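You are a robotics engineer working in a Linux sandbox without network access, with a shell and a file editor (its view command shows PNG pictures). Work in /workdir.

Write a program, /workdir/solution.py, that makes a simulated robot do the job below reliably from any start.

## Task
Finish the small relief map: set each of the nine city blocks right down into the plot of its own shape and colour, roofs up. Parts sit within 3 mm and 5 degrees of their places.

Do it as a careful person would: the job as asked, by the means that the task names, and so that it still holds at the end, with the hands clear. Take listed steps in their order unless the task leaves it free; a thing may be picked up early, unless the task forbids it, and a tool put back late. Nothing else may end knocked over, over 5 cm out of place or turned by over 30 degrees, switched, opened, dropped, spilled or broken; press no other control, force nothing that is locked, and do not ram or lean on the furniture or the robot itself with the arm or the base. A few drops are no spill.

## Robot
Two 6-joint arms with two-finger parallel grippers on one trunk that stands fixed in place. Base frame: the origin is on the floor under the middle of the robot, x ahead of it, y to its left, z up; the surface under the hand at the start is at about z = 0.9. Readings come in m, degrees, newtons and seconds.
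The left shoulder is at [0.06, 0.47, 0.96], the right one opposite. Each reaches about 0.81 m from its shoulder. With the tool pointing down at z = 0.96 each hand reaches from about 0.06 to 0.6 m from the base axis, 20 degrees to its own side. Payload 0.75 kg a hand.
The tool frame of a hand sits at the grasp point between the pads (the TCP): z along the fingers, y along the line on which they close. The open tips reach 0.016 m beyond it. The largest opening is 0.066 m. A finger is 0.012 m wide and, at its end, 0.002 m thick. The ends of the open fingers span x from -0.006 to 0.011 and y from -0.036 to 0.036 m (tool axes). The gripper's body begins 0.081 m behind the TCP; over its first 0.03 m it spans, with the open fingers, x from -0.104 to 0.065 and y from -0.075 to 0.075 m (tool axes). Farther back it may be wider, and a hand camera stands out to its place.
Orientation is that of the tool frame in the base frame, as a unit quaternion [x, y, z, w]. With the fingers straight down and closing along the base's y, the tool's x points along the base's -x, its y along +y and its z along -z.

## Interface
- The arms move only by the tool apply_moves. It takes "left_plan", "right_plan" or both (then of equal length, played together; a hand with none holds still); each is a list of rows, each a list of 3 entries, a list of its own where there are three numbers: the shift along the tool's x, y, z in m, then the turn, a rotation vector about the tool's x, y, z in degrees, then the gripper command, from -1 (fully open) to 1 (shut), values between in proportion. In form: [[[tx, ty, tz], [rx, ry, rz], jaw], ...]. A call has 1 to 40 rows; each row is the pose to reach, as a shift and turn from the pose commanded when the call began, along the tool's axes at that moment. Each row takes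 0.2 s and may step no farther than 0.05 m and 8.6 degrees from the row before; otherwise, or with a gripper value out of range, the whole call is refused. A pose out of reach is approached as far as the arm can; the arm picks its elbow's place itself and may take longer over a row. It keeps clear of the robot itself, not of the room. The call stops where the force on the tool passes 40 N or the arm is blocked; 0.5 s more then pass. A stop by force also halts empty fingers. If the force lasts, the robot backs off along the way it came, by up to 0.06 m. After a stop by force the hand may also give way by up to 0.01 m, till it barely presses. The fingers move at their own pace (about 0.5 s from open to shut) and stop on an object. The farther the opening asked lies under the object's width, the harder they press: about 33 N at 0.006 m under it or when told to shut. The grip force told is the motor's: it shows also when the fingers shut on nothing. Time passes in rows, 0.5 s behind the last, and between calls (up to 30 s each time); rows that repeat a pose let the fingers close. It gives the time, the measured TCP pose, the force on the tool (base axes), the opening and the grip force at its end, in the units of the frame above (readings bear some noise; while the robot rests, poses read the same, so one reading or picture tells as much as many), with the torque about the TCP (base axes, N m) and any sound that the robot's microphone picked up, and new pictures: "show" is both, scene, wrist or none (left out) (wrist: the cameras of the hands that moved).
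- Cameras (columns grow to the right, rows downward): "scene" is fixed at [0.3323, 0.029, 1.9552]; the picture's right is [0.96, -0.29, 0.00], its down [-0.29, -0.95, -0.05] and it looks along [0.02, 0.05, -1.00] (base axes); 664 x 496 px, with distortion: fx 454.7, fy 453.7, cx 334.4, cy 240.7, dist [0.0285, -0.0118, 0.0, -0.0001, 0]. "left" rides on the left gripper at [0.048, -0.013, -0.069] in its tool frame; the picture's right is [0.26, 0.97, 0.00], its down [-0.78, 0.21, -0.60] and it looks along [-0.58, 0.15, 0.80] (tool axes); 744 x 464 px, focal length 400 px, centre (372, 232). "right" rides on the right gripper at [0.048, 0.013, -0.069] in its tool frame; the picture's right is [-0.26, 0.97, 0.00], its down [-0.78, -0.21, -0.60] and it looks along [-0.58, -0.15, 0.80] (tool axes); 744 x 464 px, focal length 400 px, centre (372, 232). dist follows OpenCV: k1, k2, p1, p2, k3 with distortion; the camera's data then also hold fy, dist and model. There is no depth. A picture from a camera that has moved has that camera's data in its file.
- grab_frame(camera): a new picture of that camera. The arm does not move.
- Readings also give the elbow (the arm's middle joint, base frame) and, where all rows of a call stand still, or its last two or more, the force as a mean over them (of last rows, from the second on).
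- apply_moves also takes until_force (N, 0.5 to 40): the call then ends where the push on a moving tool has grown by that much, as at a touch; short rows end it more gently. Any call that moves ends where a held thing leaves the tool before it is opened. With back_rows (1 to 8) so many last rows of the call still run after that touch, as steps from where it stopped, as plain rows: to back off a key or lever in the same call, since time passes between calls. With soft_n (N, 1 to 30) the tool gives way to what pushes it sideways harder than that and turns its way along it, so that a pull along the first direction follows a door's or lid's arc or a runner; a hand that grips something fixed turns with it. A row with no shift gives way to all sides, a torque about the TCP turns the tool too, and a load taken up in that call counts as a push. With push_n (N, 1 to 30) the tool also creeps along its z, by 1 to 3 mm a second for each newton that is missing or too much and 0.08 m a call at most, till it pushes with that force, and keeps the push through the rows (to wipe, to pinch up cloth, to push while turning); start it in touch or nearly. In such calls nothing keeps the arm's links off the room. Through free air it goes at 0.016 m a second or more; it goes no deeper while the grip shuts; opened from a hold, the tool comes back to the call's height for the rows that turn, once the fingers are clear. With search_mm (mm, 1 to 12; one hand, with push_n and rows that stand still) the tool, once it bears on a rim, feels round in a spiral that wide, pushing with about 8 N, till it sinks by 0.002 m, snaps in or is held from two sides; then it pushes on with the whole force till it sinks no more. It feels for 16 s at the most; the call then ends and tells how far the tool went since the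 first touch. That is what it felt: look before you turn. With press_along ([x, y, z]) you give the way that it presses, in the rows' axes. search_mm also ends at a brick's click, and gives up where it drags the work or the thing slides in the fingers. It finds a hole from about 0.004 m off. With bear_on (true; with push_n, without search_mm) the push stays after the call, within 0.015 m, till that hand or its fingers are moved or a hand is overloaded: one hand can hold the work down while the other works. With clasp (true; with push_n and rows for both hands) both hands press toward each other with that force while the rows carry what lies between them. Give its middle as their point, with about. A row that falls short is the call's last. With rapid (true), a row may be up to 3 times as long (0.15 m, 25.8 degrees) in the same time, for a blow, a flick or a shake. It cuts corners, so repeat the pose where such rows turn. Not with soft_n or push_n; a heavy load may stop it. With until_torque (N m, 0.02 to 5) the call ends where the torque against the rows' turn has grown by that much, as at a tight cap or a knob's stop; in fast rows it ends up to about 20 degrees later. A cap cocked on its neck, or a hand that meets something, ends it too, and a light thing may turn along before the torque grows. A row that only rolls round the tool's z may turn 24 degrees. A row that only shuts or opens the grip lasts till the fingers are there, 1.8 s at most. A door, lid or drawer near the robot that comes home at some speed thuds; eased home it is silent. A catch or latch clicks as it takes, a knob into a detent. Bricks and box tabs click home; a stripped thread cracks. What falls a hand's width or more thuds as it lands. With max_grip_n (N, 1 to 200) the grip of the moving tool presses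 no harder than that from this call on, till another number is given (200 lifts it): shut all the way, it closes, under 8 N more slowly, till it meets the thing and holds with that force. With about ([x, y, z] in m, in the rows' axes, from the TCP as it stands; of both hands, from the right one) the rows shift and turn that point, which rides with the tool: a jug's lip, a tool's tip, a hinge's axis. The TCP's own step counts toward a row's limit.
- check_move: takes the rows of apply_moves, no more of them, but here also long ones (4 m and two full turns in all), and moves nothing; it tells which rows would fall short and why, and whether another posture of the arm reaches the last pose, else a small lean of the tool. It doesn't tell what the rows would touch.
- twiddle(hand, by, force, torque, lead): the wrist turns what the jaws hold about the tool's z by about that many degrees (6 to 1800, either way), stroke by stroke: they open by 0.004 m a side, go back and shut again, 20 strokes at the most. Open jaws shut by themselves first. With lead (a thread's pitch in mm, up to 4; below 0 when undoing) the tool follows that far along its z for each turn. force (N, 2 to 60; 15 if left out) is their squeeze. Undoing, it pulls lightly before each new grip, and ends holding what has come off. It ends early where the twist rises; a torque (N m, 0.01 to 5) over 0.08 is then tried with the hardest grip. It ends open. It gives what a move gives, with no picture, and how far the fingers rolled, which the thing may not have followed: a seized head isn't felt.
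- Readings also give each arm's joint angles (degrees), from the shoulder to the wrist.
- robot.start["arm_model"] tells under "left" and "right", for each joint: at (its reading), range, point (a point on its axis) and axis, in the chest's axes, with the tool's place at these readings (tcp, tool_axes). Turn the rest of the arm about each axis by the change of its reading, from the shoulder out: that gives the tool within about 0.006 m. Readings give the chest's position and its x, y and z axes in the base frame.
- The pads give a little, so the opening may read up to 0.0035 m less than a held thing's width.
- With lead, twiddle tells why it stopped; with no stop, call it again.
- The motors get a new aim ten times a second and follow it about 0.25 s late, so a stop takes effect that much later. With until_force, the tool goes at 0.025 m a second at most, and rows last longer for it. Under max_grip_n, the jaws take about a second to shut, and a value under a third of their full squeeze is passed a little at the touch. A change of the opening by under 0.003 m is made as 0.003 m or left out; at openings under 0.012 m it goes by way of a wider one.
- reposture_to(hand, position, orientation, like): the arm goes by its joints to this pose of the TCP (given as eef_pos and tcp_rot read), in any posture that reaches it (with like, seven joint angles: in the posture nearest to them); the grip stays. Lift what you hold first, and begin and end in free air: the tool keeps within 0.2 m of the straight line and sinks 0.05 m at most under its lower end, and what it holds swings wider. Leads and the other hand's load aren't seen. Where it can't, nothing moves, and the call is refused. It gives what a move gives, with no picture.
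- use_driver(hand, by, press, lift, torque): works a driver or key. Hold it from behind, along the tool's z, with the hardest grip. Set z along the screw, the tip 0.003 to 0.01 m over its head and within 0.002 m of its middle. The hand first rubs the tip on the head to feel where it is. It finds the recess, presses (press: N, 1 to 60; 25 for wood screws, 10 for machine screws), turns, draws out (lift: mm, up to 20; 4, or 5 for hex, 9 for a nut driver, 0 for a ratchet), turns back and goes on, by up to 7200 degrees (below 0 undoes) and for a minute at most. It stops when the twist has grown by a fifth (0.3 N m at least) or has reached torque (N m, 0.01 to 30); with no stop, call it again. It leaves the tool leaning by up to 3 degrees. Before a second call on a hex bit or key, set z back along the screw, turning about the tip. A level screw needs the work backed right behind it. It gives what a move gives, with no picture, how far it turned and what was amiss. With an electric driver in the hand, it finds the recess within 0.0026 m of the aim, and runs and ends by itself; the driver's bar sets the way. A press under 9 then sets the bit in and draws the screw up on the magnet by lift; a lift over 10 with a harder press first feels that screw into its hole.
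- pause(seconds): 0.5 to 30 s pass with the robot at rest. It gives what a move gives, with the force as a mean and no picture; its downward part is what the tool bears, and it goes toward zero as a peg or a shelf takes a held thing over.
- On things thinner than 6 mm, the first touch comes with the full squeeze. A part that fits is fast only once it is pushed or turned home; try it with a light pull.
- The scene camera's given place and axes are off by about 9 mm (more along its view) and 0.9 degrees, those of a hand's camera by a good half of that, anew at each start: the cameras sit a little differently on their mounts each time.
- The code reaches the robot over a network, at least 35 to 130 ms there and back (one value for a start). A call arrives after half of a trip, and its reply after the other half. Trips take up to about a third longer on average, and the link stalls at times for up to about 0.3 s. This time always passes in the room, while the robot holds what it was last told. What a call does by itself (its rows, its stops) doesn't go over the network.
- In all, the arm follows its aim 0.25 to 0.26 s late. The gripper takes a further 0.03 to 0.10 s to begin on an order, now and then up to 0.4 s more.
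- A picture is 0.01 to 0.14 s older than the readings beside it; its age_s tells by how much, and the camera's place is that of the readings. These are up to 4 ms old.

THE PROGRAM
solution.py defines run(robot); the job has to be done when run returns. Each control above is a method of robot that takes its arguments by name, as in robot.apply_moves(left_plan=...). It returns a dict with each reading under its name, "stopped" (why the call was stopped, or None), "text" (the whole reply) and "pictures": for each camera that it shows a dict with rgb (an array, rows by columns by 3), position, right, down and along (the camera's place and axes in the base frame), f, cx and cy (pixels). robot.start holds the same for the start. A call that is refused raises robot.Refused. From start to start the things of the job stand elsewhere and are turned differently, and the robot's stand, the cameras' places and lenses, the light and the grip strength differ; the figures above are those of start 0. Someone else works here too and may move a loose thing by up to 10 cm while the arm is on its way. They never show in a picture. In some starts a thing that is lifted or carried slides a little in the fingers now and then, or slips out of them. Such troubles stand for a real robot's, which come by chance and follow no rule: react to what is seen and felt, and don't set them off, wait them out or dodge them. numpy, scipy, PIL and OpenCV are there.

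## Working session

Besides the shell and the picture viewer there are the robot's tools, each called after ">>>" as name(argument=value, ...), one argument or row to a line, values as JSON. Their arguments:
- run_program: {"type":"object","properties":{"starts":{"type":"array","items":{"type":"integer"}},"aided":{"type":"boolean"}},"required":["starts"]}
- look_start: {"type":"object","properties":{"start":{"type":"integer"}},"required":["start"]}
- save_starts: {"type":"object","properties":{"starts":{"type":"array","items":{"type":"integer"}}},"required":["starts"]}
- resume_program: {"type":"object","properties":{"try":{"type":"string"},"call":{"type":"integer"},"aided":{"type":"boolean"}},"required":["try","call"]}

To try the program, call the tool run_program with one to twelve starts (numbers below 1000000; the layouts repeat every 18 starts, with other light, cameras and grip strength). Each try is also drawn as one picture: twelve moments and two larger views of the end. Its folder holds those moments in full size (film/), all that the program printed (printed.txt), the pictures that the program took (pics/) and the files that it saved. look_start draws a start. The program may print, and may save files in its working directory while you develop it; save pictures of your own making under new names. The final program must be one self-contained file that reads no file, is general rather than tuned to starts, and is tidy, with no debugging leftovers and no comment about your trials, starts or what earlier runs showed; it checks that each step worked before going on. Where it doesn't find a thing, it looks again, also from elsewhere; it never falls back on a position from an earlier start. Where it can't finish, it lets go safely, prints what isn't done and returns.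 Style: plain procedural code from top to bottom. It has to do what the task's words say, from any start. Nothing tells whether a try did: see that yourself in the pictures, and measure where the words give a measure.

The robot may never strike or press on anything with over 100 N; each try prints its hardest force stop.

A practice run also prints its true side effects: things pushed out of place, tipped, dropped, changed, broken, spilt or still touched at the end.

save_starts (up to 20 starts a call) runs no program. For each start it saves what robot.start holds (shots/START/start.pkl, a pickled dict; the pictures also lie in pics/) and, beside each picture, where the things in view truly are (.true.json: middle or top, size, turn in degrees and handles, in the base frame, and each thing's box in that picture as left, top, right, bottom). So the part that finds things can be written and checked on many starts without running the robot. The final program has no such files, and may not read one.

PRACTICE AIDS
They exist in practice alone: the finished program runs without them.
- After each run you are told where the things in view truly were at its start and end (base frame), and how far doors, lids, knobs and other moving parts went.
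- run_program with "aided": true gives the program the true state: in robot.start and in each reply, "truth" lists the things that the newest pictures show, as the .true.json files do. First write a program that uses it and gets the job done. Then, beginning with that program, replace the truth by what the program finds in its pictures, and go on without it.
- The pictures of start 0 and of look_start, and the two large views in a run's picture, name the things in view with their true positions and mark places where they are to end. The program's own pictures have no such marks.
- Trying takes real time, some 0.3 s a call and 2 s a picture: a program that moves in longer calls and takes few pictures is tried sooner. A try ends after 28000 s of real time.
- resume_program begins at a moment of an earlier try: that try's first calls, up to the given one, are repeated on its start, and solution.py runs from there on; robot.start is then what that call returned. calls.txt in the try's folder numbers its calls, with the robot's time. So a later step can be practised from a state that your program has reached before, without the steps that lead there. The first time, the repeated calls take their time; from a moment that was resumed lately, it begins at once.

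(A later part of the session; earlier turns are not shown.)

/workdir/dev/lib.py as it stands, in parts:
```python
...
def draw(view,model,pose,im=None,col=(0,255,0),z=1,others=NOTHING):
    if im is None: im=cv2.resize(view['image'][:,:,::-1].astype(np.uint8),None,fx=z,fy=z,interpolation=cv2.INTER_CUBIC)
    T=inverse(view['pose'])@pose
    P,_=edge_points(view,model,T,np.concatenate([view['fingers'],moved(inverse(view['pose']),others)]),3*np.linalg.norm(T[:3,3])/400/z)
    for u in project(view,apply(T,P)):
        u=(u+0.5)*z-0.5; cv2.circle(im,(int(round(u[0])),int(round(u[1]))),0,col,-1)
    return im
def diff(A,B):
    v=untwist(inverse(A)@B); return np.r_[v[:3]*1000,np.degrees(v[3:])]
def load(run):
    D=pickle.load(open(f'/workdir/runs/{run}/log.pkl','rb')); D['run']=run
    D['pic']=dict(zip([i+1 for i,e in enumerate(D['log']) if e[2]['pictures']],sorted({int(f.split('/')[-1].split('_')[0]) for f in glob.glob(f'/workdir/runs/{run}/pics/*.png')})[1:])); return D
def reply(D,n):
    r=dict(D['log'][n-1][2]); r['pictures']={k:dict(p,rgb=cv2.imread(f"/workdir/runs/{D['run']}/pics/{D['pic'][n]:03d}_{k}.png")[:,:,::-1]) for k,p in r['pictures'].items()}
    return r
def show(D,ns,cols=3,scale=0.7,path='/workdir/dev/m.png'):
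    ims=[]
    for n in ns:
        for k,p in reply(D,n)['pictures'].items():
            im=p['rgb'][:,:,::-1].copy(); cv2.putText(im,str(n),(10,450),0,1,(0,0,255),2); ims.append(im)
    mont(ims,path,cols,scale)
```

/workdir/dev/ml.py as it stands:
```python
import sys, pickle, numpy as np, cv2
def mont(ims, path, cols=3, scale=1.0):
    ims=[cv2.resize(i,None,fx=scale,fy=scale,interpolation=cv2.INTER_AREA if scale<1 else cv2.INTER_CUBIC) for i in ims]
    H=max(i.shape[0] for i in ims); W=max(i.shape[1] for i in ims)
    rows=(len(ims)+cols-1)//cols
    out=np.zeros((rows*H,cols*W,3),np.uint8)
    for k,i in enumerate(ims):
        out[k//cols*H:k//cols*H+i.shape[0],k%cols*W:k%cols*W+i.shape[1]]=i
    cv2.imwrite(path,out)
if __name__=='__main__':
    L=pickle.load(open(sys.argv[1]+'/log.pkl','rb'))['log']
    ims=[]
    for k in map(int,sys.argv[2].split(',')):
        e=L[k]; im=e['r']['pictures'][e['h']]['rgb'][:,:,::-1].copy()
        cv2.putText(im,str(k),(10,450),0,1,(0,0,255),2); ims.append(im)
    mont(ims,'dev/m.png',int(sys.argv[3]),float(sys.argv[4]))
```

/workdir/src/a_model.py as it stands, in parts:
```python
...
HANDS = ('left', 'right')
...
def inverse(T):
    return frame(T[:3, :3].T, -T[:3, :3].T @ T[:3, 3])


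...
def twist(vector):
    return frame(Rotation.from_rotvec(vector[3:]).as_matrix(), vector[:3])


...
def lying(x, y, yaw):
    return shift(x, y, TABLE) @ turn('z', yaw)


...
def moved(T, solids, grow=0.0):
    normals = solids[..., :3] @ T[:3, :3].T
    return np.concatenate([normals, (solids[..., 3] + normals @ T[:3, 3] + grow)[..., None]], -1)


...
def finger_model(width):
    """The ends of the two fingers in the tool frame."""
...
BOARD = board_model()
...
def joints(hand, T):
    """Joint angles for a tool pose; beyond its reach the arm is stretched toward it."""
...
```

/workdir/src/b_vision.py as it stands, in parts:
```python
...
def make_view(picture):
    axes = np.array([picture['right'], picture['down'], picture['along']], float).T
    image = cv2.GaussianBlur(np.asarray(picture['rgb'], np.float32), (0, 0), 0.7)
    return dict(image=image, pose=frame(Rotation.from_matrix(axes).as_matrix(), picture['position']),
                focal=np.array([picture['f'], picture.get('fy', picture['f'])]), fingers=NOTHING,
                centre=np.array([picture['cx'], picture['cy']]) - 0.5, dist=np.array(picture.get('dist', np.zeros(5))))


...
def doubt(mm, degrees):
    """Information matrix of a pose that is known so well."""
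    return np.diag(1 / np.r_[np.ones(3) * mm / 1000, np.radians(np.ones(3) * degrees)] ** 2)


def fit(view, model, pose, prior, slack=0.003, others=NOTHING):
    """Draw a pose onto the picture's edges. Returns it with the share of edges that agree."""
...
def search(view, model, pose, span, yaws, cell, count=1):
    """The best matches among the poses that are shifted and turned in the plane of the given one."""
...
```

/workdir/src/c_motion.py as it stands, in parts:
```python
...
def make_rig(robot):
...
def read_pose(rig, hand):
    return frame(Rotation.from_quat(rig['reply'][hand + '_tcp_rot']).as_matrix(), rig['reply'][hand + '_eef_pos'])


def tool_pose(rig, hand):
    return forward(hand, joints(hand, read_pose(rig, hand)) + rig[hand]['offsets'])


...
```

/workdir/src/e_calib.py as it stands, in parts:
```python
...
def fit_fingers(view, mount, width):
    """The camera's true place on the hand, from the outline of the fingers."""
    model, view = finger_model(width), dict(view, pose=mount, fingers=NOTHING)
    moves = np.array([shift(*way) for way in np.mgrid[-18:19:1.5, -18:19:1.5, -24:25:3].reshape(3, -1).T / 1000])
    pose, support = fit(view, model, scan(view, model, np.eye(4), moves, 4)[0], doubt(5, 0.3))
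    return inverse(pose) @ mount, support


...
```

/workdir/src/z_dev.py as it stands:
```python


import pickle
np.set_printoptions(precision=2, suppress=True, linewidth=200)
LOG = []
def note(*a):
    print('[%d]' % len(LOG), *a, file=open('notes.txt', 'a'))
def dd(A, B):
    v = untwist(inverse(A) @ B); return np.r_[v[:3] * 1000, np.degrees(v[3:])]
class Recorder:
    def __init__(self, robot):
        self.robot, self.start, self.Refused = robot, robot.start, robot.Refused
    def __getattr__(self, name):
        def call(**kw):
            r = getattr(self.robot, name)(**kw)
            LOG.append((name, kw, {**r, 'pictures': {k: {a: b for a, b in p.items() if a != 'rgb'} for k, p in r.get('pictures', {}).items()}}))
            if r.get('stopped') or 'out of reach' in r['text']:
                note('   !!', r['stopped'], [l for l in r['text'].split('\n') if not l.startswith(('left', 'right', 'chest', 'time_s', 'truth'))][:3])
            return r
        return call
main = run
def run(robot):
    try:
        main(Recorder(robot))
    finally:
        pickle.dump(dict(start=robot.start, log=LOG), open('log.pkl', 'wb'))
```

>>> run_program(
  starts=[7],
)

```text
start 7: the program ran to its end; ended at 1416 s after 859 calls; force stops 0; side effects: none; picture: runs/008_start7/film.png
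truly, at the start (base frame, m): small map board middle [0.368, -0.145, 0.909], turned -86.0 degrees; orange city block middle [0.575, -0.35, 0.912], turned 118.0 degrees; grey city block middle [0.456, 0.08, 0.913], turned -40.0 degrees; pink city block middle [0.331, -0.319, 0.912], turned -155.0 degrees; pink city block middle [0.339, 0.147, 0.912], turned -64.0 degrees; orange city block middle [0.32, -0.425, 0.912], turned 4.0 degrees; grey city block middle [0.465, 0.177, 0.913], turned 171.0 degrees; grey city block middle [0.418, -0.456, 0.912], turned 59.0 degrees; pink city block middle [0.305, 0.03, 0.913], turned 168.0 degrees; orange city block middle [0.541, -0.259, 0.912], turned -18.0 degrees; test sheet middle [0.66, 0.06, 0.9], its own corners [[0.56, 0.212, 0.9], [0.55, -0.085, 0.9], [0.76, -0.092, 0.9], [0.77, 0.204, 0.902]], 100% lying open; water glass middle [0.674, -0.195, 0.98], turned -90.0 degrees
truly, at the end (base frame, m): small map board middle [0.348, -0.138, 0.909], turned -92.0 degrees; orange city block middle [0.295, -0.071, 0.924], turned -92.0 degrees; grey city block middle [0.296, -0.129, 0.925], turned -92.0 degrees; pink city block middle [0.298, -0.196, 0.924], turned -92.0 degrees; pink city block middle [0.351, -0.073, 0.924], turned -92.0 degrees; orange city block middle [0.349, -0.135, 0.924], turned -92.0 degrees; grey city block middle [0.347, -0.199, 0.925], turned -92.0 degrees; grey city block middle [0.405, -0.08, 0.924], turned -92.0 degrees; pink city block middle [0.4, -0.137, 0.925], turned -92.0 degrees; orange city block middle [0.397, -0.2, 0.924], turned -92.0 degrees
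All nine blocks sit in their plots.
```

```bash
cd /workdir; cp solution.py dev/sol_v1.py; grep -v "^\[[0-9]*\]     \(held\|board\) 0.[89]\|^\[[0-9]*\]     board 1" runs/008_start7/notes.txt | sed 's/  */ /g' | cut -c1-130 | head -150
```

```text
[3] scene board 1.00 [-129.54 -129.89 0.42 -0. 0.01 -86.07]
[16] scene board 1.00 [-0. 0. 0.41 -0.01 0.01 0.02]
[42] calibration {'left': array([-1.57, 0.61, -1.3 , 2.19, -2.62, 2.32, 0.68, -0.16, 0.09]), 'right': array([ 1.03, 0.45, -0.4 , -
[43] scene board 1.00 [-20.62 -18.18 -0.17 -0.01 0.01 0.08]
[43] scene block 8 1.54 [ 0.33 -0.33] -155.432418450603
[43] scene block 2 1.49 [ 0.55 -0.26] -17.183692526975065
[43] scene block 0 1.38 [ 0.41 -0.46] 60.148906568345836
[43] scene block 3 1.37 [0.34 0.15] -64.9801680973691
[43] scene block 6 1.36 [ 0.58 -0.36] 116.92034702146381
[43] scene block 4 1.34 [ 0.32 -0.43] 3.6436665600032256
[43] scene block 1 1.33 [0.31 0.03] 167.879666760119
[43] scene block 7 1.31 [0.46 0.07] -38.83921704426247
[43] scene block 5 1.26 [0.46 0.17] 172.08294419043386
[43] === block 8 right True 0.0 [0.17 0. ] seated []
[45] block 8 1.00 [ 0.03 0.74 0.71 -0.08 -0.26 0.71]
[45] lead [-0.61 0.74 2.67 0.8 0.64 -0.05]
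[50] at grasp [ 0.07 1.52 0.38 0.23 -0.01 -0.37] 0.016
[51] width 50.3 51.1
[55] rel [ 0.08 -2.01 57.99 -0.29 0.46 -0.85] F [-7.4, -6.5, -3.4]
[55] corner 3 4.3
[58] rel [ 2.61 -1.88 16.7 -5.21 -5.08 0.21] F [0.5, 1.6, 3.7]
[66] rel [-0.69 0.32 8.11 -5.46 -5.78 -0.03] F [-7.4, -9.4, -1.7]
[66] snug [-0.08 -0.33] [ 8.49 13.78 8.61 2.01]
[71] rel [ 0.48 -0.29 1. 0.01 0.46 0.46] F [8.8, 9.5, -0.8]
[71] level [1.16 0.74 0.75 1.34]
[74] block 8 0.98 [ 0.56 -0.33 -0.34 -0.05 0.29 0.08]
[74] released [ 0.38 -0.57 0.04 -0.08 0.01 0. ]
[74] === block 2 right True 0.0 [0.17 0. ] seated [8]
[76] block 2 0.96 [ 0.56 -1.31 -0.69 -0.19 -0.06 -0.45]
[76] lead [ 3.33 -1.22 0.65 -0.3 0.73 -0.05]
[86] at grasp [ 0.1 -0.93 -0.63 0.09 -0.56 0.05] 0.016
[87] width 47.5 48.5
[91] rel [-5.34 2.71 49.5 -0.91 -0.15 0.24] F [12.0, 9.4, 1.1]
[91] corner 3 5.0
[96] rel [ 4.76 -2.19 15.5 -5.01 -5.17 0.13] F [0.9, -0.9, 2.2]
[102] rel [-0.79 0.22 8.38 -4.67 -5.15 -0.25] F [-3.2, -2.8, 1.6]
[102] snug [-0.17 -0.32] [ 8.81 13.28 9.17 2.86]
[107] rel [ 0.08 -0.34 0.66 0.24 0.76 -0.29] F [11.9, 9.0, 1.2]
[107] level [0.79 0.15 0.36 1.3 ]
[110] block 2 0.97 [ 0.82 -0.91 -0.33 -0.59 0.03 -0.11]
[110] released [ 0.62 -0.59 -0.29 -0.52 -0.06 0.1 ]
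[110] === block 0 right True 0.0 [0.17 0. ] seated [2, 8]
[112] block 0 1.00 [-1.71 -0.09 -0.72 0.05 0.06 -1.19]
[112] lead [ 5.23 -1.96 -4.79 1.31 0.21 0.52]
[123] at grasp [ 0.46 -0.2 0.46 -0.06 0.11 0.2 ] 0.016
[124] width 36.1 36.5
[128] rel [ 6.93 -1.37 59.74 -0.5 0.92 0.02] F [-7.2, -6.7, -2.2]
[128] corner 2 4.1
[132] rel [-4.51 -2.27 13.73 -4.9 4.99 0.01] F [1.6, 2.1, 3.5]
[142] rel [ 0.55 0.38 5.88 -4.73 5.29 0.31] F [8.1, 7.9, -2.8]
[142] snug [ 0.05 -0.39] [9.9 6.63 0.79 7.3 ]
[147] rel [-0.46 0.46 2.48 0.02 0.37 0.38] F [-2.8, -2.8, -3.1]
[147] level [2.66 2.39 2.23 2.68]
[150] block 0 0.94 [-0.13 0.13 -0.4 0.49 0.78 -0.19]
[150] released [-0.06 -0.31 -0.44 0.42 0.72 -0.21]
[150] === block 6 right True 0.0 [0.17 0. ] seated [0, 2, 8]
[153] block 6 0.96 [-1.47 -0.77 -0.89 0.09 0.25 0.77]
[153] lead [ 4.2 -0.65 1.27 -0.33 0.95 -0.37]
[164] at grasp [-1.23 1.2 2.06 -0.52 -0.25 0.28] 0.016
[165] width 35.7 36.2
[169] rel [ 6.35 0.82 49.79 0. -0.05 0.37] F [6.6, 7.0, -0.4]
[169] corner 2 3.3
[173] rel [-4.19 -2.27 15.4 -5.82 5.46 0.08] F [0.0, 0.9, 5.1]
[179] rel [ 0.72 0.46 6.19 -5.85 5.39 -0.12] F [3.8, 8.1, -0.8]
[179] snug [-0.4 -0.07] [10.5 7.05 1.04 7.09]
[182] rel [ 0.85 0.65 1.56 -0.77 0.34 -0.13] F [-1.6, 0.5, -2.8]
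[182] level [1.97 1.75 1.09 1.52]
[185] block 6 0.98 [0.44 1.48 0.09 1.19 0.95 0.1 ]
[185] released [ 0.56 0.86 -0.16 1.12 0.86 0.13]
[185] === block 4 right True 0.0 [0.17 0. ] seated [0, 2, 6, 8]
[187] block 4 0.98 [-0.22 -1.84 -0.01 0.32 0.34 -0.15]
[187] lead [ 0.38 -2.97 -2.69 0.99 -0.48 0.05]
[197] at grasp [0.93 0.32 0.68 0.11 0.35 0.1 ] 0.016
[198] width 46.3 46.6
[202] rel [ 5.2 -2.72 56.29 -0.74 0.08 -0.24] F [-7.8, -7.2, -2.4]
[202] corner 2 3.6
[206] rel [-4.24 -1.65 14.85 -5.62 4.68 0.04] F [-1.2, -0.6, 2.1]
[213] rel [ 0.4 -0.16 5.36 -6.06 4.29 0.08] F [3.0, 5.1, -4.0]
[213] snug [-0.34 0.35] [9.89 6.42 0.24 5.79]
[217] rel [ 0.93 0.68 9.12 -5.61 4.71 -0.08] F [6.0, 7.0, -3.7]
[217] snug [-0.43 -0.42] [13.58 9.85 3.82 10.01]
[222] rel [ 0.9 0.48 2.11 -0.16 -0.37 -0.07] F [-2.8, -1.7, 2.1]
[222] level [2.06 2.3 2.35 1.79]
[225] block 4 0.98 [ 0.53 0.45 -0.28 1. 0.54 -0.01]
[225] released [ 0.54 0.13 -0.29 0.95 0.55 0.06]
[225] === block 1 right True 0.0 [0.17 0. ] seated [0, 2, 4, 6, 8]
[228] block 1 0.90 [ 0.13 0.61 1.3 -0.23 -0.07 0.42]
[228] lead [-1.25 -1.43 0.5 0.23 0.21 -0.69]
[240] at grasp [-0.45 2.7 3.76 -0.77 -0.07 -0.18] 0.016
[241] width 42.4 43.1
[243] held 0.59 [-0.87 2.03 2.12 1.06 -0.56 1.11]
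[243] held 0.78 [ 0.02 2.84 -0.2 0.14 -0.21 0.98]
[245] rel [ 1.41 -1.02 50.36 -0.65 -0.03 0.55] F [12.1, 9.0, 0.8]
[245] corner 0 3.8
[248] rel [ 5.02 2.24 13.51 4.88 -4.86 -0.27] F [8.5, 6.4, 0.2]
[255] rel [-2.23 -1.07 10.52 5.82 -4.57 0.03] F [-6.3, -7.1, 0.4]
[255] snug [-1.12 -1.01] [ 5.64 11.48 14.32 12.02]
[260] rel [-2.34 -0.56 5.66 0.52 0.64 0.14] F [-6.4, -6.0, 15.9]
[260] level [6. 5.02 5.71 6.03]
[262] rel [ 3.28 -3.36 45.84 -1.44 -0.05 0.12] F [0.8, 0.4, -5.1]
[262] corner 1 4.1
[265] rel [-4.37 2.06 13.53 5.27 3.75 -0.28] F [10.5, 8.6, -0.2]
[275] rel [ 0.79 -0.49 7.71 5.52 3.67 0.38] F [10.2, 7.2, -2.4]
[275] snug [ 0.05 -0.69] [ 9.01 3.17 9.11 10.94]
[279] board 0.78 [ 1.72 -1.97 -0.01 0.08 0.16 -0.9 ]
[279] board 0.78 [ 1.73 -1.98 0.01 0.07 0.18 -0.93]
[281] rel [-0.01 -0.86 46.59 -1.55 -0.17 0.69] F [-0.9, 0.4, -5.0]
[281] corner 0 5.2
[284] rel [ 5.23 2.25 14.45 4.82 -5.18 -0.15] F [9.8, 7.3, 0.5]
[290] rel [-0.56 -0.73 8.23 5.26 -4.3 -0.53] F [4.0, 2.4, -1.8]
[290] snug [-0.34 -0.18] [ 3.71 9.19 11.71 9.56]
[295] rel [-5.9 -1.68 6.72 0.54 -0.17 0.35] F [-9.5, -3.1, 9.6]
[295] level [6.46 6.64 7.01 6.92]
[297] rel [ 4.1 -3.28 47.17 -1.28 -0.18 -0.05] F [0.5, 0.4, -4.4]
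[297] corner 1 5.9
[300] rel [-3.71 2.97 14.28 5.17 3.51 -0.19] F [10.2, 6.5, 1.4]
[305] rel [ 0.79 -0.63 8.74 5.7 3.78 0.48] F [4.4, 4.3, -3.0]
[305] snug [-0. -0.69] [10.07 4.07 10.19 12.08]
[310] rel [-0.35 -0.01 -0.04 -0.34 -0.2 0.76] F [-8.4, -7.2, 1.6]
[310] level [-0.1 0.22 -0.14 -0.24]
[313] block 1 0.94 [-0.03 -0.46 -0.61 -1.36 -0.57 0.09]
[313] released [ 0.24 -0.63 -0.17 -1.25 -0.35 -0.19]
[313] === block 7 left True 1.2 [0.57 0. ] seated [0, 1, 2, 4, 6, 8]
[316] block 7 0.96 [ 6.83 1.77 2.6 0.19 0.26 -1.05]
[316] lead [-1.97 2.84 3.44 -0.06 0.03 0.79]
[327] at grasp [-0.84 0.05 1.1 -0.05 -0.13 0.12] 0.016
[328] width 42.3 43.4
[333] rel [-8.98 0.26 48.97 0.03 6.5 0.29] F [-7.2, 16.3, -2.5]
[333] corner 0 3.9
[339] rel [ 2.42 2.55 16.03 6.74 -4.78 0.39] F [8.5, -13.5, -1.4]
[350] rel [-3.16 0.08 4.38 5.84 -4.33 0.05] F [7.8, -13.1, -1.9]
[350] snug [-2.76 0.31] [-0.73 5.42 8.57 5.09]
[352] rel [-16.95 -2.28 30.89 -0.18 2.06 -0.27] F [0.0, -2.7, -5.3]
[352] corner 1 4.8
[357] rel [-3.31 1.91 13.96 5.83 4.43 -0.7 ] F [2.3, -1.2, 2.8]
[363] rel [ 0.78 -0.12 7.01 5.7 4.18 0.06] F [-6.4, 16.1, -1.0]
[363] snug [ 0.16 -0.63] [ 8.14 2.2 8.18 10.68]
[368] rel [ 0.69 -3.16 6.94 -0.06 0.15 -0.62] F [-1.9, -1.9, 5.5]
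[368] level [7.07 6.85 6.86 6.97]
[370] rel [-16.79 -4.7 36.64 0.03 0.75 -0.42] F [7.4, -13.6, -0.4]
[370] corner 0 5.5
[380] rel [ 5.39 2.33 17.13 6.19 -4.63 0.1 ] F [-2.0, 2.7, 1.1]
[394] rel [-0.23 0.29 4.72 5.75 -3.98 0.1 ] F [8.7, -15.8, -1.6]
[394] snug [-0.24 0.46] [-0.11 5.56 8.75 5.51]
[399] rel [-3.1 -0.08 6. 5.67 -3.65 0. ] F [0.8, -0.4, -5.7]
[399] snug [-2.69 0.14] [1.45 6.63 9.88 6.89]
[401] rel [-16.69 -1.8 32.55 -0.47 1.87 -0.14] F [0.5, -0.1, -4.8]
[401] corner 2 5.9
[411] rel [ 0.74 -0.08 17.51 -10.92 7.33 0.19] F [5.5, -8.3, -2.2]
[423] rel [ 1.43 -1.42 9.87 -10.91 7.36 -0.6 ] F [2.3, -4.5, 2.6]
```

```bash
cd /workdir; grep -v "^\[[0-9]*\]     \(held\|board\) 0.[89]\|^\[[0-9]*\]     board 1" runs/008_start7/notes.txt | sed 's/  */ /g' | cut -c1-110 | tail -n +151 | grep -v " rel \| lead " | head -110
```

```text
[423] snug [-0.18 2.47] [18.8 8.48 2.35 8.26]
[428] snug [-0.7 -0.34] [20.45 10.54 4.92 10.58]
[432] board 0.75 [ 0.82 1.83 -0.1 0.01 0. -0.02]
[432] board 0.75 [ 0.82 1.83 -0.1 0.01 0. -0.02]
[432] put down [0.31 0.02 0.9 ] 0.0
[441] down [ 0.24 -0.04 2.13 -0.05 -0.19 -0.01]
[443] === block 7 right True 0.0 [0.17 0. ] seated [0, 1, 2, 4, 6, 8]
[446] block 7 0.98 [-4.02 1.33 1.27 -0.2 0.06 0.13]
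[458] at grasp [ 0.88 -0.02 0.55 -0.05 0.01 0.16] 0.016
[459] width 42.6 43.4
[463] board 0.78 [-5.43 0.06 0.15 -0.05 0.03 -0.52]
[463] board 0.78 [-5.43 0.05 0.15 -0.05 0.03 -0.53]
[463] put down [ 0.47 -0.34 0.9 ] 0.0
[468] down [ 0.27 -0.13 0.75 -0.11 0.05 0.1 ]
[470] === block 7 right True 0.0 [0.17 0. ] seated [0, 1, 2, 4, 6, 8]
[473] block 7 0.90 [ 0.35 -0.7 -0.57 -0.09 0.02 0.08]
[478] at grasp [-0.26 -0.53 0.42 -0.08 0.04 0.02] 0.016
[479] width 42.9 43.4
[483] corner 1 4.4
[494] snug [ 0.06 -0.58] [ 7.92 2.26 8.17 10.54]
[498] level [1.69 1.26 1.22 1.45]
[501] block 7 0.89 [-0.41 1.24 0.47 0.33 0.23 -0.15]
[501] released [-0.39 0.46 0.44 0.35 0.18 -0.04]
[501] === block 3 right True 1.6 [0.64 0. ] seated [0, 1, 2, 4, 6, 7, 8]
[504] block 3 0.89 [ 1.76 -0.39 1.25 0.17 -0.06 0.88]
[508] at grasp [ 0.77 0.41 0.29 -0.12 -0.23 0.36] 0.016
[509] width 51.7 49.7
[513] corner 3 5.0
[525] snug [-0.28 0.3 ] [ 8.24 15.98 8.16 1.88]
[529] level [1.32 1.41 1.59 1.57]
[532] block 3 0.97 [ 0.85 0.06 0.41 0.25 -0.28 0.26]
[532] board 0.78 [ 0.04 0.14 0.18 0.04 -0. 0.03]
[532] board 0.78 [ 0.04 0.13 0.17 0.05 -0. 0.03]
[535] board 0.64 [ 1.15 1.33 -0.02 0.02 0.03 -0.34]
[535] board 0.64 [ 1.15 1.33 -0.02 0.02 0.03 -0.34]
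[535] hunt 3 0.97 (array([ 0.36, -0.07, 0.91]), 0)
[535] hunt 5 0.00 (array([ 0.31, -0.14, 0.9 ]), 0)
[535] === block 5 left False 4.0 [0.17 0. ] seated [0, 1, 2, 3, 4, 6, 7, 8]
[537] block 5 0.97 [-6.25 1.36 1.71 0.12 0.2 -1.36]
[544] at grasp [-0.53 0.22 0.24 -0.26 -0.16 0.01] 0.016
[545] width 33.5 33.4
[547] put down [0.3 0.02 0.9 ] 0.0
[555] down [ 1.15 -0.14 1.8 -0.2 -0.16 0.05]
[557] === block 5 right True 0.0 [0.17 0. ] seated [0, 1, 2, 3, 4, 6, 7, 8]
[560] block 5 0.96 [-3.59 1.52 1.57 0.3 -0.56 -0.38]
[565] at grasp [-0.57 -1.26 0.42 -0.08 0.05 -0.19] 0.016
[566] width 33.5 33.4
[570] corner 0 3.9
[574] board 0.69 [ 1.09 0.27 -0.09 -0.02 0.02 -0.11]
[574] board 0.69 [ 1.09 0.27 -0.09 -0.02 0.02 -0.11]
[576] corner 0 5.4
[580] board 0.66 [ 1.15 0.53 -0.13 -0.02 0.03 -0.04]
[580] board 0.66 [ 1.15 0.53 -0.13 -0.02 0.03 -0.04]
[582] corner 2 5.6
[595] snug [0.04 0.26] [20.25 8.06 1.87 8.09]
[598] board 0.60 [ 1.48 -8.47 0.04 0. 0. 0.32]
[598] board 0.57 [ 1.43 1.63 0.02 -0. -0. 0.32]
[600] board 0.66 [ 0.97 1.27 0.03 -0.05 0.03 -0.21]
[600] board 0.66 [ 0.97 1.27 0.03 -0.05 0.03 -0.21]
[600] put down [ 0.46 -0.31 0.9 ] 0.0
[605] down [ 0.74 -1.29 0.75 -0.03 -0.11 -0.03]
[607] === block 5 right True 0.0 [0.17 0. ] seated [0, 1, 2, 3, 4, 6, 7, 8]
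[610] block 5 0.97 [-0.47 0.05 -0.2 0.25 0.44 -0.07]
[621] at grasp [ 0.54 0.89 1.32 0.02 0.21 -0.07] 0.016
[622] width 33.1 33.4
[626] corner 0 3.9
[644] board 0.31 [-13.55 1.49 -0.03 0. 0. -1.04]
[644] board 0.25 [ 8.25 -17.53 0.01 -0. 0. -0.01]
[646] corner 0 5.4
[662] snug [-1.05 0.26] [ 2.91 9.49 12.3 8.78]
[667] board 0.36 [-0.09 -2.17 0.32 -0.05 -0.04 -0.78]
[667] board 0.36 [-0.09 -2.17 0.32 -0.05 -0.04 -0.78]
[669] corner 2 5.3
[688] board 0.73 [ 0.22 -0.12 -0.12 -0.04 0.03 0.06]
[688] board 0.79 [ 0.19 -0.28 -0.15 -0.03 0. 0.15]
[690] corner 1 6.5
[707] snug [0.58 0.23] [ 8.48 2.21 8.25 14.25]
[709] snug [ 0.47 -0.2 ] [ 8.8 2.74 8.74 14.6 ]
[711] snug [ 0.3 -0.3] [ 9.31 3.32 9.38 15.2 ]
[716] board 0.67 [ 2.7 -1.77 -0.08 0.05 0.08 -1.5 ]
[716] board 0.31 [ 1.13 1.03 -0.02 -0.01 -0. -1.06]
[716] put down [ 0.47 -0.34 0.9 ] 0.0
[721] down [-0.08 1.13 0.31 -0.08 -0.04 -0.08]
[723] === block 5 right True 0.1 [-0. 0.] seated [0, 1, 2, 3, 4, 6, 7, 8]
[726] block 5 0.99 [-0.1 -0.54 -0.33 -0.18 0.04 -0.13]
[737] at grasp [-0.76 -0.38 1.08 -0.02 -0.33 -0.05] 0.016
[738] width 33.5 33.4
[742] corner 0 4.0
[755] snug [-0.32 -0.22] [ 2.38 8.77 11.54 8.13]
[759] board 0.75 [-1.27 -0.95 -0.45 -0.03 -0.02 -0.05]
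[759] board 0.75 [-1.27 -0.95 -0.45 -0.03 -0.02 -0.05]
[761] board 0.51 [-0.05 -2.16 -0.09 -0.01 0.02 -0.27]
[761] board 0.51 [-0.05 -2.16 -0.09 -0.01 0.02 -0.27]
[761] put down [ 0.47 -0.34 0.9 ] 45.0
[766] down [ 0.06 0.57 0.09 0.07 0.11 -0.08]
[768] === block 5 right True 0.1 [-0. 0.] seated [0, 1, 2, 3, 4, 6, 7, 8]
[771] block 5 1.00 [ 0.03 -0.21 -0.33 0.22 0.33 -0.1 ]
[783] at grasp [ 0.16 -0.43 -1.76 0.02 0.02 0.11] 0.016
[784] width 33.1 33.4
[788] corner 0 4.2
[799] board 0.42 [ 1.15 -1.29 0.13 -0.03 -0.01 1.58]
[799] board 0.11 [ 3.19 -7.28 -0.04 0.01 0. 9.82]
[801] corner 2 5.2
[814] snug [-0.19 0.2 ] [19.78 8.09 2.1 8.04]
[817] level [1.75 1.27 0.63 0.75]
[820] block 5 0.90 [0.49 1.66 0.65 0.55 0.4 0.18]
[820] board 0.69 [ 0.31 0.72 -0.16 -0. 0.04 0.18]
[820] board 0.69 [ 0.31 0.72 -0.16 -0. 0.04 0.18]
[823] board 0.70 [ 0.16 0.48 0.46 -0. -0.04 0.06]
[823] board 0.70 [ 0.17 0.48 0.45 0. -0.04 0.07]
```

```bash
cd /workdir; cat > dev/trace.py <<'EOF'
exec(open('/workdir/dev/lib.py').read())
# trace.py run first last : per call commanded and moved tool-tip steps (base axes), joints, lead
D=load(sys.argv[1]); n0,n1=int(sys.argv[2]),int(sys.argv[3])
class R: pass
rb=R(); rb.start=D['start']; rig=make_rig(rb)
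cmd={h:rig[h]['command'] for h in HANDS}; last=dict(cmd)
for n,(name,kw,r) in enumerate(D['log'][:n1],1):
    if name!='apply_moves': continue
    h='left' if 'left_plan' in kw else 'right'; rows=kw[h+'_plan']; rig['reply']=r
    c0=cmd[h]; cmd[h]=c0@twist(np.r_[rows[-1][0],np.radians(rows[-1][1])]); now=read_pose(rig,h); flag=''
    if r['stopped'] or 'out of reach' in r['text']: cmd[h]=now; flag='RESET'
    if n>=n0: print(n,h[0],len(rows),'cmd',((cmd[h]-c0)[:3,3]*1000).round(1),'mv',((now-last[h])[:3,3]*1000).round(1),'lead',(joints(h,cmd[h])-joints(h,now)).round(1),'F',r[h+'_ft_force'],'PIC' if r['pictures'] else '',flag, joints(h,now).round() if n==n0 else '')
    last[h]=now
EOF
python dev/trace.py 008_start7 334 368 | sed 's/  */ /g';  python dev/trace.py 008_start7 229 260 | sed 's/  */ /g'
```

```text
334 l 6 cmd [ 2.1 -9.1 -32.9] mv [ 4.5 -8.5 -42.9] lead [-0.1 -1.4 0.8 -1.1 -0.5 1.3] F [7.2, -12.4, -0.3] [ -62. 36. 69. -22. 36. -147.]
335 l 2 cmd [-2.6 -0.1 2.4] mv [-2.7 0.3 -0.8] lead [-0.2 -1.6 0.6 -0.8 -0.4 0.8] F [8.2, -14.5, -2.3] 
336 l 2 cmd [-0.3 -0.5 3.1] mv [0. 0.5 0.4] lead [-0.3 -1.8 0.7 -0.9 -1. 0.5] F [4.4, -5.7, -5.9] 
337 l 2 cmd [-0.3 -0.8 2.7] mv [ 0.1 -1.1 5.7] lead [-0.3 -1.5 0.6 -0.7 -0.6 0.3] F [8.4, -14.3, -2.1] 
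338 l 2 cmd [-0.3 -0.2 -1.8] mv [-0.4 0.4 -1.5] lead [-0.3 -1.3 0.1 -0.6 -0.1 0.2] F [7.7, -14.5, -1.1] 
339 l 1 cmd [ 0. -0. -0.] mv [-0.1 0. 0.1] lead [-0.3 -1.3 0.1 -0.6 -0.1 0.2] F [8.5, -13.5, -1.4] PIC 
340 l 2 cmd [ 0.1 -1.5 -1.4] mv [-1.2 0.3 1.2] lead [-0.2 -0.6 -0.7 -0.7 0.1 0.1] F [-2.3, 6.6, -3.8] 
341 l 2 cmd [ 1. -1.6 -2.3] mv [ 0.1 -2.7 7.3] lead [-0.1 0.1 -0.2 -1. -0.4 0.4] F [-6.1, 12.9, -0.5] 
342 l 2 cmd [ 0.9 0.5 -8.2] mv [ 0.4 -1.5 -5.7] lead [-0. 0. 0.1 -0.5 -0.3 0.1] F [-4.1, 7.4, 0.4] 
343 l 2 cmd [ 0.6 1.7 -3.6] mv [-0.2 0.1 -0.8] lead [ 0. 0.1 0.4 -0.1 -0.3 -0.1] F [-1.8, 1.1, 2.4] 
344 l 2 cmd [ 0.7 1.7 -7.2] mv [ 1.3 1.9 -5.5] lead [ 0.1 0.2 0.7 -1.2 -0.6 0.7] F [0.4, -0.7, 2.5] 
345 l 2 cmd [-0.4 0.1 -2.8] mv [-1.5 -0.7 -3. ] lead [ 0.1 -0. 1. -1. -1. 0.7] F [0.9, -2.6, 4.2] 
346 l 2 cmd [-2.2 5.2 -0.5] mv [-0.3 2.8 -3.8] lead [ 0.1 -0.6 1. -0.4 0.1 0.7] F [6.3, -13.7, 2.4] 
347 l 2 cmd [-1.9 3. 2.5] mv [-0.6 3.2 -0.1] lead [ 0. -0.8 1.1 -0.4 0.2 0.4] F [6.5, -13.7, 0.1] 
348 l 2 cmd [-1.5 0.4 2.6] mv [-0.6 1.6 -0.1] lead [-0. -1. 1. -0.8 0.2 0.2] F [6.5, -11.4, -1.2] 
349 l 2 cmd [-1. -0.8 2.7] mv [-0.2 0.3 0.1] lead [-0.2 -1.2 1. -0.7 -0.2 -0.1] F [6.8, -13.4, -0.9] 
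350 l 1 cmd [-0. 0. -0.] mv [-0.1 0.1 0. ] lead [-0.2 -1.2 1. -0.8 -0.2 0.1] F [7.8, -13.1, -1.9] PIC 
351 l 5 cmd [ 3.8 13.2 42.1] mv [-2.9 16.2 29.6] lead [ 0.3 -1.3 -0.6 -0.8 -0.1 0. ] F [-0.5, -2.2, -5.7] 
352 l 1 cmd [ 0. 0. -0.] mv [0. 0. 0.4] lead [ 0.2 -1.2 -0.8 -0.6 0.1 -0.2] F [0.0, -2.7, -5.3] PIC 
353 l 4 cmd [ 1.3 -11.6 -26.7] mv [ 5.8 -11.7 -6.9] lead [-0.1 -0.2 0.8 -1. -1.1 0.6] F [-4.6, 10.0, 0.1] 
354 l 2 cmd [-1.7 -1.3 -7.9] mv [ 0.2 -2.2 -5.6] lead [-0.1 -0.1 0.9 -1.2 -0.7 1. ] F [2.5, -1.9, 3.1] 
355 l 2 cmd [-1.9 0.5 -3.4] mv [-2.8 -1.2 -2.4] lead [-0.2 -0.2 1.1 -0.3 -0.6 0.2] F [0.1, -1.9, 2.9] 
356 l 2 cmd [ 0.4 1.5 -1.5] mv [ 0.8 1.7 -1.9] lead [-0.2 -0.3 1.3 -0.4 -0.9 -0.2] F [0.9, -1.3, 2.7] 
357 l 1 cmd [-0. -0. -0.] mv [-0.1 0.1 -0.2] lead [-0.2 -0.3 1.3 -0.4 -0.9 -0.2] F [2.3, -1.2, 2.8] PIC 
358 l 2 cmd [ 0.2 0.4 -4.7] mv [ 0.8 1.5 -5.7] lead [-0.3 -0.4 1.3 -0.6 -1.3 -0.1] F [2.2, -2.2, 2.6] 
359 l 2 cmd [-2.9 -5.2 -0.4] mv [-2.7 -2.4 -2.7] lead [-0.4 -0. 0.4 -0.5 -0.9 -0.3] F [-2.3, 5.7, 1.3] 
360 l 2 cmd [-0.8 -3.2 1.8] mv [-0.4 -2.2 0.4] lead [-0.4 -0. 0.2 -0.9 -0.9 0.2] F [-5.6, 14.5, -1.1] 
361 l 2 cmd [-0.5 -1.4 1.5] mv [ 0.2 -0.8 0.6] lead [-0.5 -0.1 0.1 -0.7 -0.9 0.3] F [-6.3, 14.9, -0.6] 
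362 l 2 cmd [-0.7 -0.8 1. ] mv [ 0. -0.4 0.1] lead [-0.6 -0.2 0.2 -0.5 -1. 0.2] F [-7.1, 16.9, -1.9] 
363 l 1 cmd [-0. 0. 0.] mv [ 0. -0.1 0. ] lead [-0.6 -0.2 0.2 -0.5 -1.1 0.2] F [-6.4, 16.1, -1.0] PIC 
364 l 6 cmd [ 0. -0.5 -3.2] mv [-8.7 -8.6 -0.2] lead [ 0.4 -0.4 0.8 -0.3 -0.4 0.4] F [3.1, -9.7, 4.1] 
365 l 2 cmd [ 7.5 7.1 -5. ] mv [ 1.1 1.3 -0.4] lead [ 1.1 -0.6 1.9 -0.4 -0.8 0.9] F [3.9, -14.0, 4.4] 
366 l 2 cmd [ 6.6 6.2 -4.6] mv [ 5.7 5. -0.5] lead [ 1.3 -0.1 1.5 -0.3 -0.2 1.2] F [2.6, -13.1, 6.2] 
367 l 2 cmd [ 2.1 2.1 -4.1] mv [0.4 0.3 0.1] lead [1.4 0.3 1.4 0.3 0.1 0.6] F [-3.7, -1.1, 5.1] 
368 l 1 cmd [-0. 0. 0.] mv [0.1 0.2 0. ] lead [1.4 0.3 1.2 0.3 0.2 0.5] F [-1.9, -1.9, 5.5] PIC 
229 r 3 cmd [ 0.2 -1.2 -30.6] mv [ 0.4 1.5 -43.6] lead [ 0. -1.5 0.4 0.1 0.1 0. ] F [9.8, 20.0, 1.4] [ 67. 42. 48. -6. 89. -94.]
230 r 2 cmd [-0.8 -1. 9.7] mv [-1.1 -2.6 6.5] lead [ 0. -2. 0.8 0.1 -0.8 0.1] F [1.4, 3.3, -4.7] 
231 r 2 cmd [0.1 1. 4.6] mv [0.7 2.6 8.9] lead [ 0.1 -1.5 0.6 0. -0.2 0.1] F [6.1, 14.7, 1.4] 
232 r 4 cmd [ 3.6 -1.9 -26.8] mv [ 1. -0.8 -18.6] lead [-0.3 -0.7 0.7 0.2 -0.3 0.4] F [4.5, 12.4, 1.9] 
233 r 2 cmd [ 2.3 -1.1 -8.1] mv [ 1.2 -1.3 -4. ] lead [-0.4 -0.5 1.1 0.2 -0.9 0.1] F [-7.8, -14.0, -2.3] 
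234 r 2 cmd [ 1.4 -0. -5. ] mv [ 2.8 1.2 -0.9] lead [-0.3 -0.2 1.3 0.2 -0.7 -0.1] F [-0.7, -0.9, 2.4] 
235 r 2 cmd [-0.9 -1. -4.2] mv [-0.3 -0.4 -3.7] lead [-0.3 0.1 1. 0.3 -0.1 -0.3] F [1.7, 3.4, 4.3] 
236 r 2 cmd [-0.6 -0.7 -1.2] mv [-1.4 -2. -2.9] lead [-0.3 -0.1 0.9 0.1 -0.4 -0.6] F [-3.1, -5.6, -0.5] 
237 r 2 cmd [0.5 0.9 1. ] mv [ 0.4 -0.2 -0.3] lead [-0.2 -0.1 0.8 0.1 -0.6 -0.3] F [-4.1, -7.7, 1.0] 
238 r 2 cmd [0.2 1.1 1.3] mv [ 0.8 1.4 -2.1] lead [-0.2 -0.3 0.5 0.1 -0.1 -0.3] F [2.8, 8.0, 2.7] 
239 r 2 cmd [-0.5 -0. 3. ] mv [-0.3 -0.5 0.1] lead [-0.1 -0.5 0.2 0.1 0.1 -0.2] F [1.5, 2.7, 1.1] 
240 r 2 cmd [-0.2 0.3 2.9] mv [-0.8 -2.2 -0.2] lead [-0.1 -0.5 -0.3 0.1 -0.1 -0.1] F [-2.3, -5.3, -2.9] 
241 r 3 cmd [ 0. -0. -0.] mv [0.5 1.1 0.3] lead [-0.1 -0.5 -0.2 0.1 0.2 -0.1] F [6.7, 16.3, 3.1] 
242 r 5 cmd [-5.6 2.8 54.8] mv [-4.7 1.1 62.3] lead [ 0. 0.1 0.1 0.1 -0.5 -0.6] F [-7.7, -18.8, -6.4] 
243 r 1 cmd [ 0. 0. -0.] mv [0. 0.1 0.1] lead [ 0. 0.1 0.2 0.1 -0.6 -0.6] F [-6.5, -16.7, -4.6] PIC 
244 r 39 cmd [ 135.1 -183.9 11.5] mv [ 134.6 -178.5 2.8] lead [-0.2 -1.4 0.8 -0.3 -0.6 0.1] F [12.5, 8.5, 1.9] 
245 r 1 cmd [-0. 0. -0.] mv [-0.1 -0.1 0. ] lead [-0.2 -1.4 0.8 -0.3 -0.6 0.1] F [12.1, 9.0, 0.8] PIC 
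246 r 4 cmd [ -0.3 1.5 -35.4] mv [ 1.6 -0.9 -30.3] lead [ 0.3 -0.7 0.6 -0.7 -0.3 0.5] F [8.3, 6.1, 2.1] 
247 r 2 cmd [-1.2 -1. -5.4] mv [-0.6 -1.8 -7.4] lead [ 0.4 -0.8 0.4 -0.7 -0.1 0.3] F [10.9, 7.0, 1.3] 
248 r 1 cmd [-0. -0. -0.] mv [-0.3 0.3 0. ] lead [ 0.3 -0.8 0.4 -0.7 -0.1 0.3] F [8.5, 6.4, 0.2] PIC 
249 r 2 cmd [-0.3 0.2 -4.3] mv [-0.9 -0.2 -3.9] lead [ 0.4 -0.8 0.5 -0.7 -0.3 0.1] F [8.7, 6.9, 0.9] 
250 r 2 cmd [ 0.4 0.4 -1.2] mv [ 0.1 0.1 -2. ] lead [ 0.3 -0.7 0.2 -0.7 -0.1 -0.1] F [8.4, 7.1, 0.9] 
251 r 2 cmd [-2.4 5.4 0.3] mv [-2.6 2.7 0. ] lead [ 0.5 -0.4 -0.3 -0.6 -0. 0.3] F [-0.1, -2.7, -3.8] 
252 r 2 cmd [-0.3 3.2 0.3] mv [-0.5 2.3 2.2] lead [ 0.6 -0.2 -0.3 -0.5 -0.2 0.3] F [-4.1, -4.9, -2.4] 
253 r 2 cmd [ 0.1 1.4 -1.5] mv [-0.4 1.2 0.2] lead [ 0.4 0.2 -0.5 -0.2 -0.1 0.2] F [-2.1, -3.9, -1.0] 
254 r 2 cmd [ 0.4 0.4 -1.6] mv [ 0.1 0.6 -0.1] lead [ 0.3 0.5 -0.7 -0.1 0.2 0.2] F [-6.0, -7.3, -0.1] 
255 r 1 cmd [-0. -0. -0.] mv [0.1 0.1 0.1] lead [ 0.3 0.5 -0.7 -0.1 0.1 0.2] F [-6.3, -7.1, 0.4] PIC 
256 r 6 cmd [ 2.2 -0.5 -6.2] mv [ 1.9 -0.5 -2.3] lead [ 0.4 0.7 -0.4 -0.3 -0.4 0.2] F [-11.5, -10.6, 2.8] 
257 r 2 cmd [ 1.5 -0.8 -4.8] mv [ 1.6 -0.2 -1.3] lead [ 0.3 1.1 -0.3 -0.1 -0.4 0.4] F [-9.5, -9.1, 6.0] 
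258 r 2 cmd [ 0.3 -0.7 -3.8] mv [ 0.7 -0.3 0.1] lead [ 0.3 1.5 -0.1 -0.1 -0.5 0.2] F [-10.9, -10.2, 9.6] 
259 r 2 cmd [-0.3 -0.6 -3.9] mv [0.2 0. 0. ] lead [ 0.3 1.9 -0.1 -0.3 -0.4 0.1] F [-5.7, -6.4, 15.0] 
260 r 1 cmd [-0. -0. -0.] mv [0.1 0. 0. ] lead [ 0.3 1.9 -0.1 -0.1 -0.4 -0. ] F [-6.4, -6.0, 15.9] PIC 
```

```bash
cd /workdir
python - <<'EOF'
s=open('/workdir/src/z_dev.py').read()
s=s.replace("main = run\n","""_look = look
VIEWS = {}
def look(rig, hand):
    view = _look(rig, hand)
    VIEWS[len(LOG)] = dict(hand=hand, pose=view['pose'], fingers=view['fingers'], tool=tool_pose(rig, hand), offsets=rig[hand]['offsets'],
                           world={k: (v.copy() if hasattr(v, 'copy') else v) for k, v in WORLD[0].items() if k in ('board', 'loose', 'seated')})
    return view
WORLD = []
_prepare = prepare
def prepare(rig, world):
    WORLD.append(world)
    return _prepare(rig, world)
main = run
""").replace("dict(start=robot.start, log=LOG)","dict(start=robot.start, log=LOG, views=VIEWS)")
open('/workdir/src/z_dev.py','w').write(s)
s=open('/workdir/dev/lib.py').read()
s+='''
def view_of(D,n):
    V=D['views'][n]; v=make_view(reply(D,n)['pictures'][V['hand']]); v.update(pose=V['pose'],fingers=V['fingers']); return v,V,dict(V['world'])
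'''
open('/workdir/dev/lib.py','w').write(s)
EOF
grep calibration -A1 runs/008_start7/notes.txt | head -3; cat > dev/t2.py <<'EOF'
exec(open('/workdir/dev/lib.py').read())
D=load('008_start7'); print(sorted(D['pic'])[:20]); show(D,[574,644,667,716,799,823],3,0.7)
EOF
python dev/t2.py
```

```text
[42] calibration {'left': array([-1.57,  0.61, -1.3 ,  2.19, -2.62,  2.32,  0.68, -0.16,  0.09]), 'right': array([ 1.03,  0.45, -0.4 , -4.1 ,  0.3 , -3.83, -0.31,  0.11, -0.15])} 0.9454602846595659 7
[43] scene board 1.00 [-20.62 -18.18  -0.17  -0.01   0.01   0.08]
[3, 5, 8, 10, 12, 14, 16, 18, 21, 23, 25, 27, 30, 33, 36, 39, 41, 43, 45, 53]
```

View /workdir/dev/m.png

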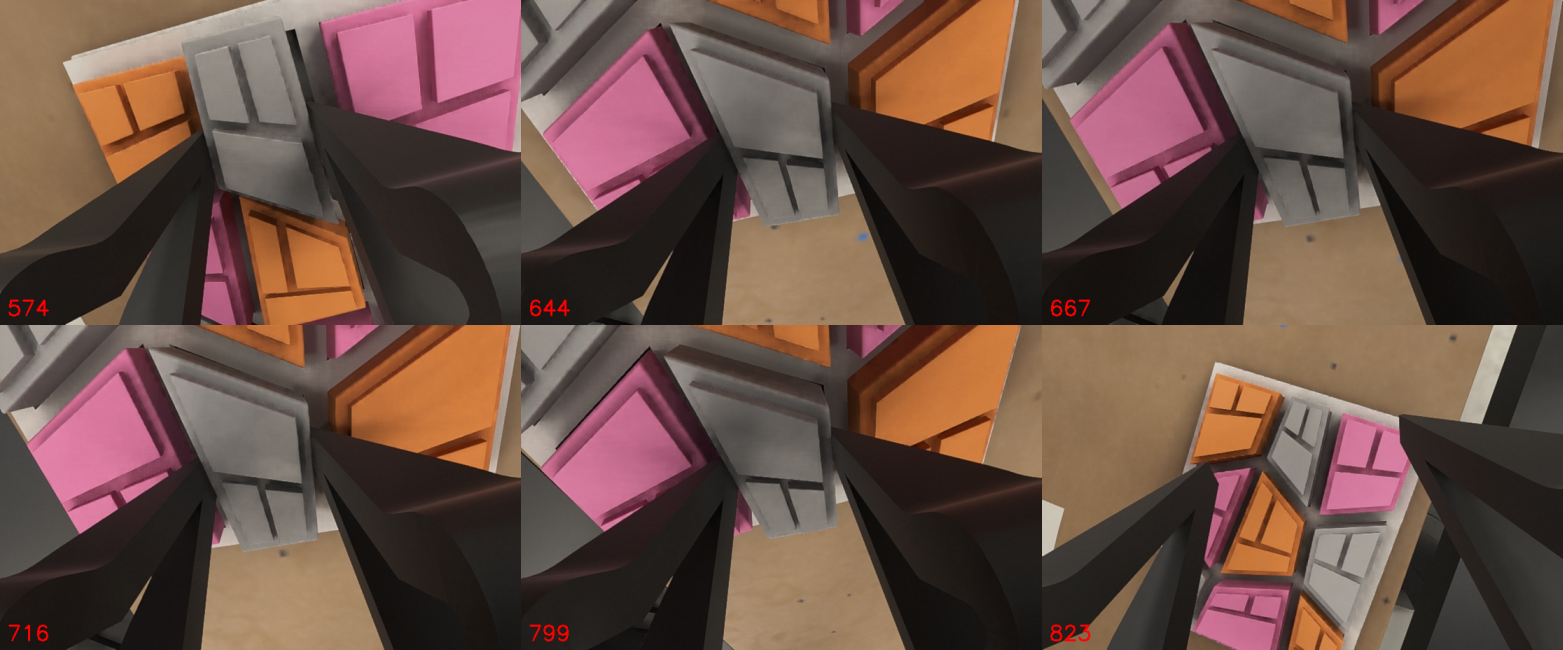

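```bash
cd /workdir; cat > dev/t2.py <<'EOF'
exec(open('/workdir/dev/lib.py').read())
D=load('008_start7'); ims=[]
class R: pass
rb=R(); rb.start=D['start']; rig=make_rig(rb)
for n in (5,8,10,12,14,18,21,23,25,27):
    h='left'; rig['reply']=r=reply(D,n); v=make_view(r['pictures'][h]); v['pose']=tool_pose(rig,h)@rig[h]['mount']; v['fingers']=moved(inverse(rig[h]['mount']),finger_model(0.066)['solids'],0.001)
    W=lying(0.48-0.1295,-0.1299,-86.07); M,sf=fit_fingers(v,rig[h]['mount'],0.066)
    res=search(v,BOARD,W,0.07,range(-12,13,2),0.002,3); out=[fit(v,BOARD,P,doubt(20,6),0.01) for _,P in res]
    print(n,'fing %.2f'%sf,[(round(float(a[0]),2),round(b[1],2)) for a,b in zip(res,out)],diff(W,out[0][0]),joints(h,read_pose(rig,h)).round())
    if n<15: ims.append(draw(v,BOARD,out[0][0],col=(255,0,0)))
mont(ims,'dev/m.png',3,0.7)
EOF
python dev/t2.py
```

```text
5 fing 0.88 [(0.24, 0.92), (0.18, 0.42), (0.17, 0.2)] [  1.52  16.42 -18.76  -4.55   0.88   2.99] [-69.  27.  48.  17.  75. 151.]
8 fing 0.98 [(0.14, 0.26), (0.13, 0.42), (0.13, 0.22)] [-32.7   47.5   -0.5   -0.57   1.14   5.99] [-69.  45.  31.   6.  95. -28.]
10 fing 0.93 [(0.2, 0.41), (0.18, 0.28), (0.16, 0.33)] [-16.44  22.94 -10.71   2.24   1.28   3.6 ] [-74.  38.  39.  28.  84. 127.]
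12 fing 0.93 [(0.2, 0.34), (0.19, 0.28), (0.17, 0.95)] [13.37 31.21 -0.24  1.17  0.37  3.95] [-74.  38.  48.  29.  74. 123.]
14 fing 0.90 [(0.19, 0.31), (0.19, 0.32), (0.19, 0.42)] [31.88 29.27  0.75 -6.1   1.38  3.86] [-74.  38.  43.  29.  80. 126.]
18 fing 0.88 [(0.24, 0.92), (0.18, 0.4), (0.17, 0.2)] [  1.5   16.16 -18.79  -4.5    0.89   2.89] [-69.  27.  47.  17.  76. 150.]
21 fing 0.98 [(0.15, 0.24), (0.14, 0.32), (0.13, 0.31)] [-35.13  46.25   0.74  -0.93   1.07   5.81] [-69.  45.  32.   6.  95. -28.]
23 fing 0.94 [(0.2, 0.4), (0.18, 0.28), (0.17, 0.96)] [-17.14  22.92 -10.79   2.58   1.55   3.58] [-74.  37.  39.  28.  83. 127.]
25 fing 0.93 [(0.2, 0.96), (0.19, 0.28), (0.19, 0.34)] [ -2.29  29.38 -17.01  -3.46   0.37   4.02] [-74.  37.  50.  29.  73. 122.]
27 fing 0.89 [(0.19, 0.29), (0.19, 0.32), (0.19, 0.42)] [33.1  29.69  1.76 -5.18  1.01  3.71] [-74.  37.  44.  29.  79. 125.]
```

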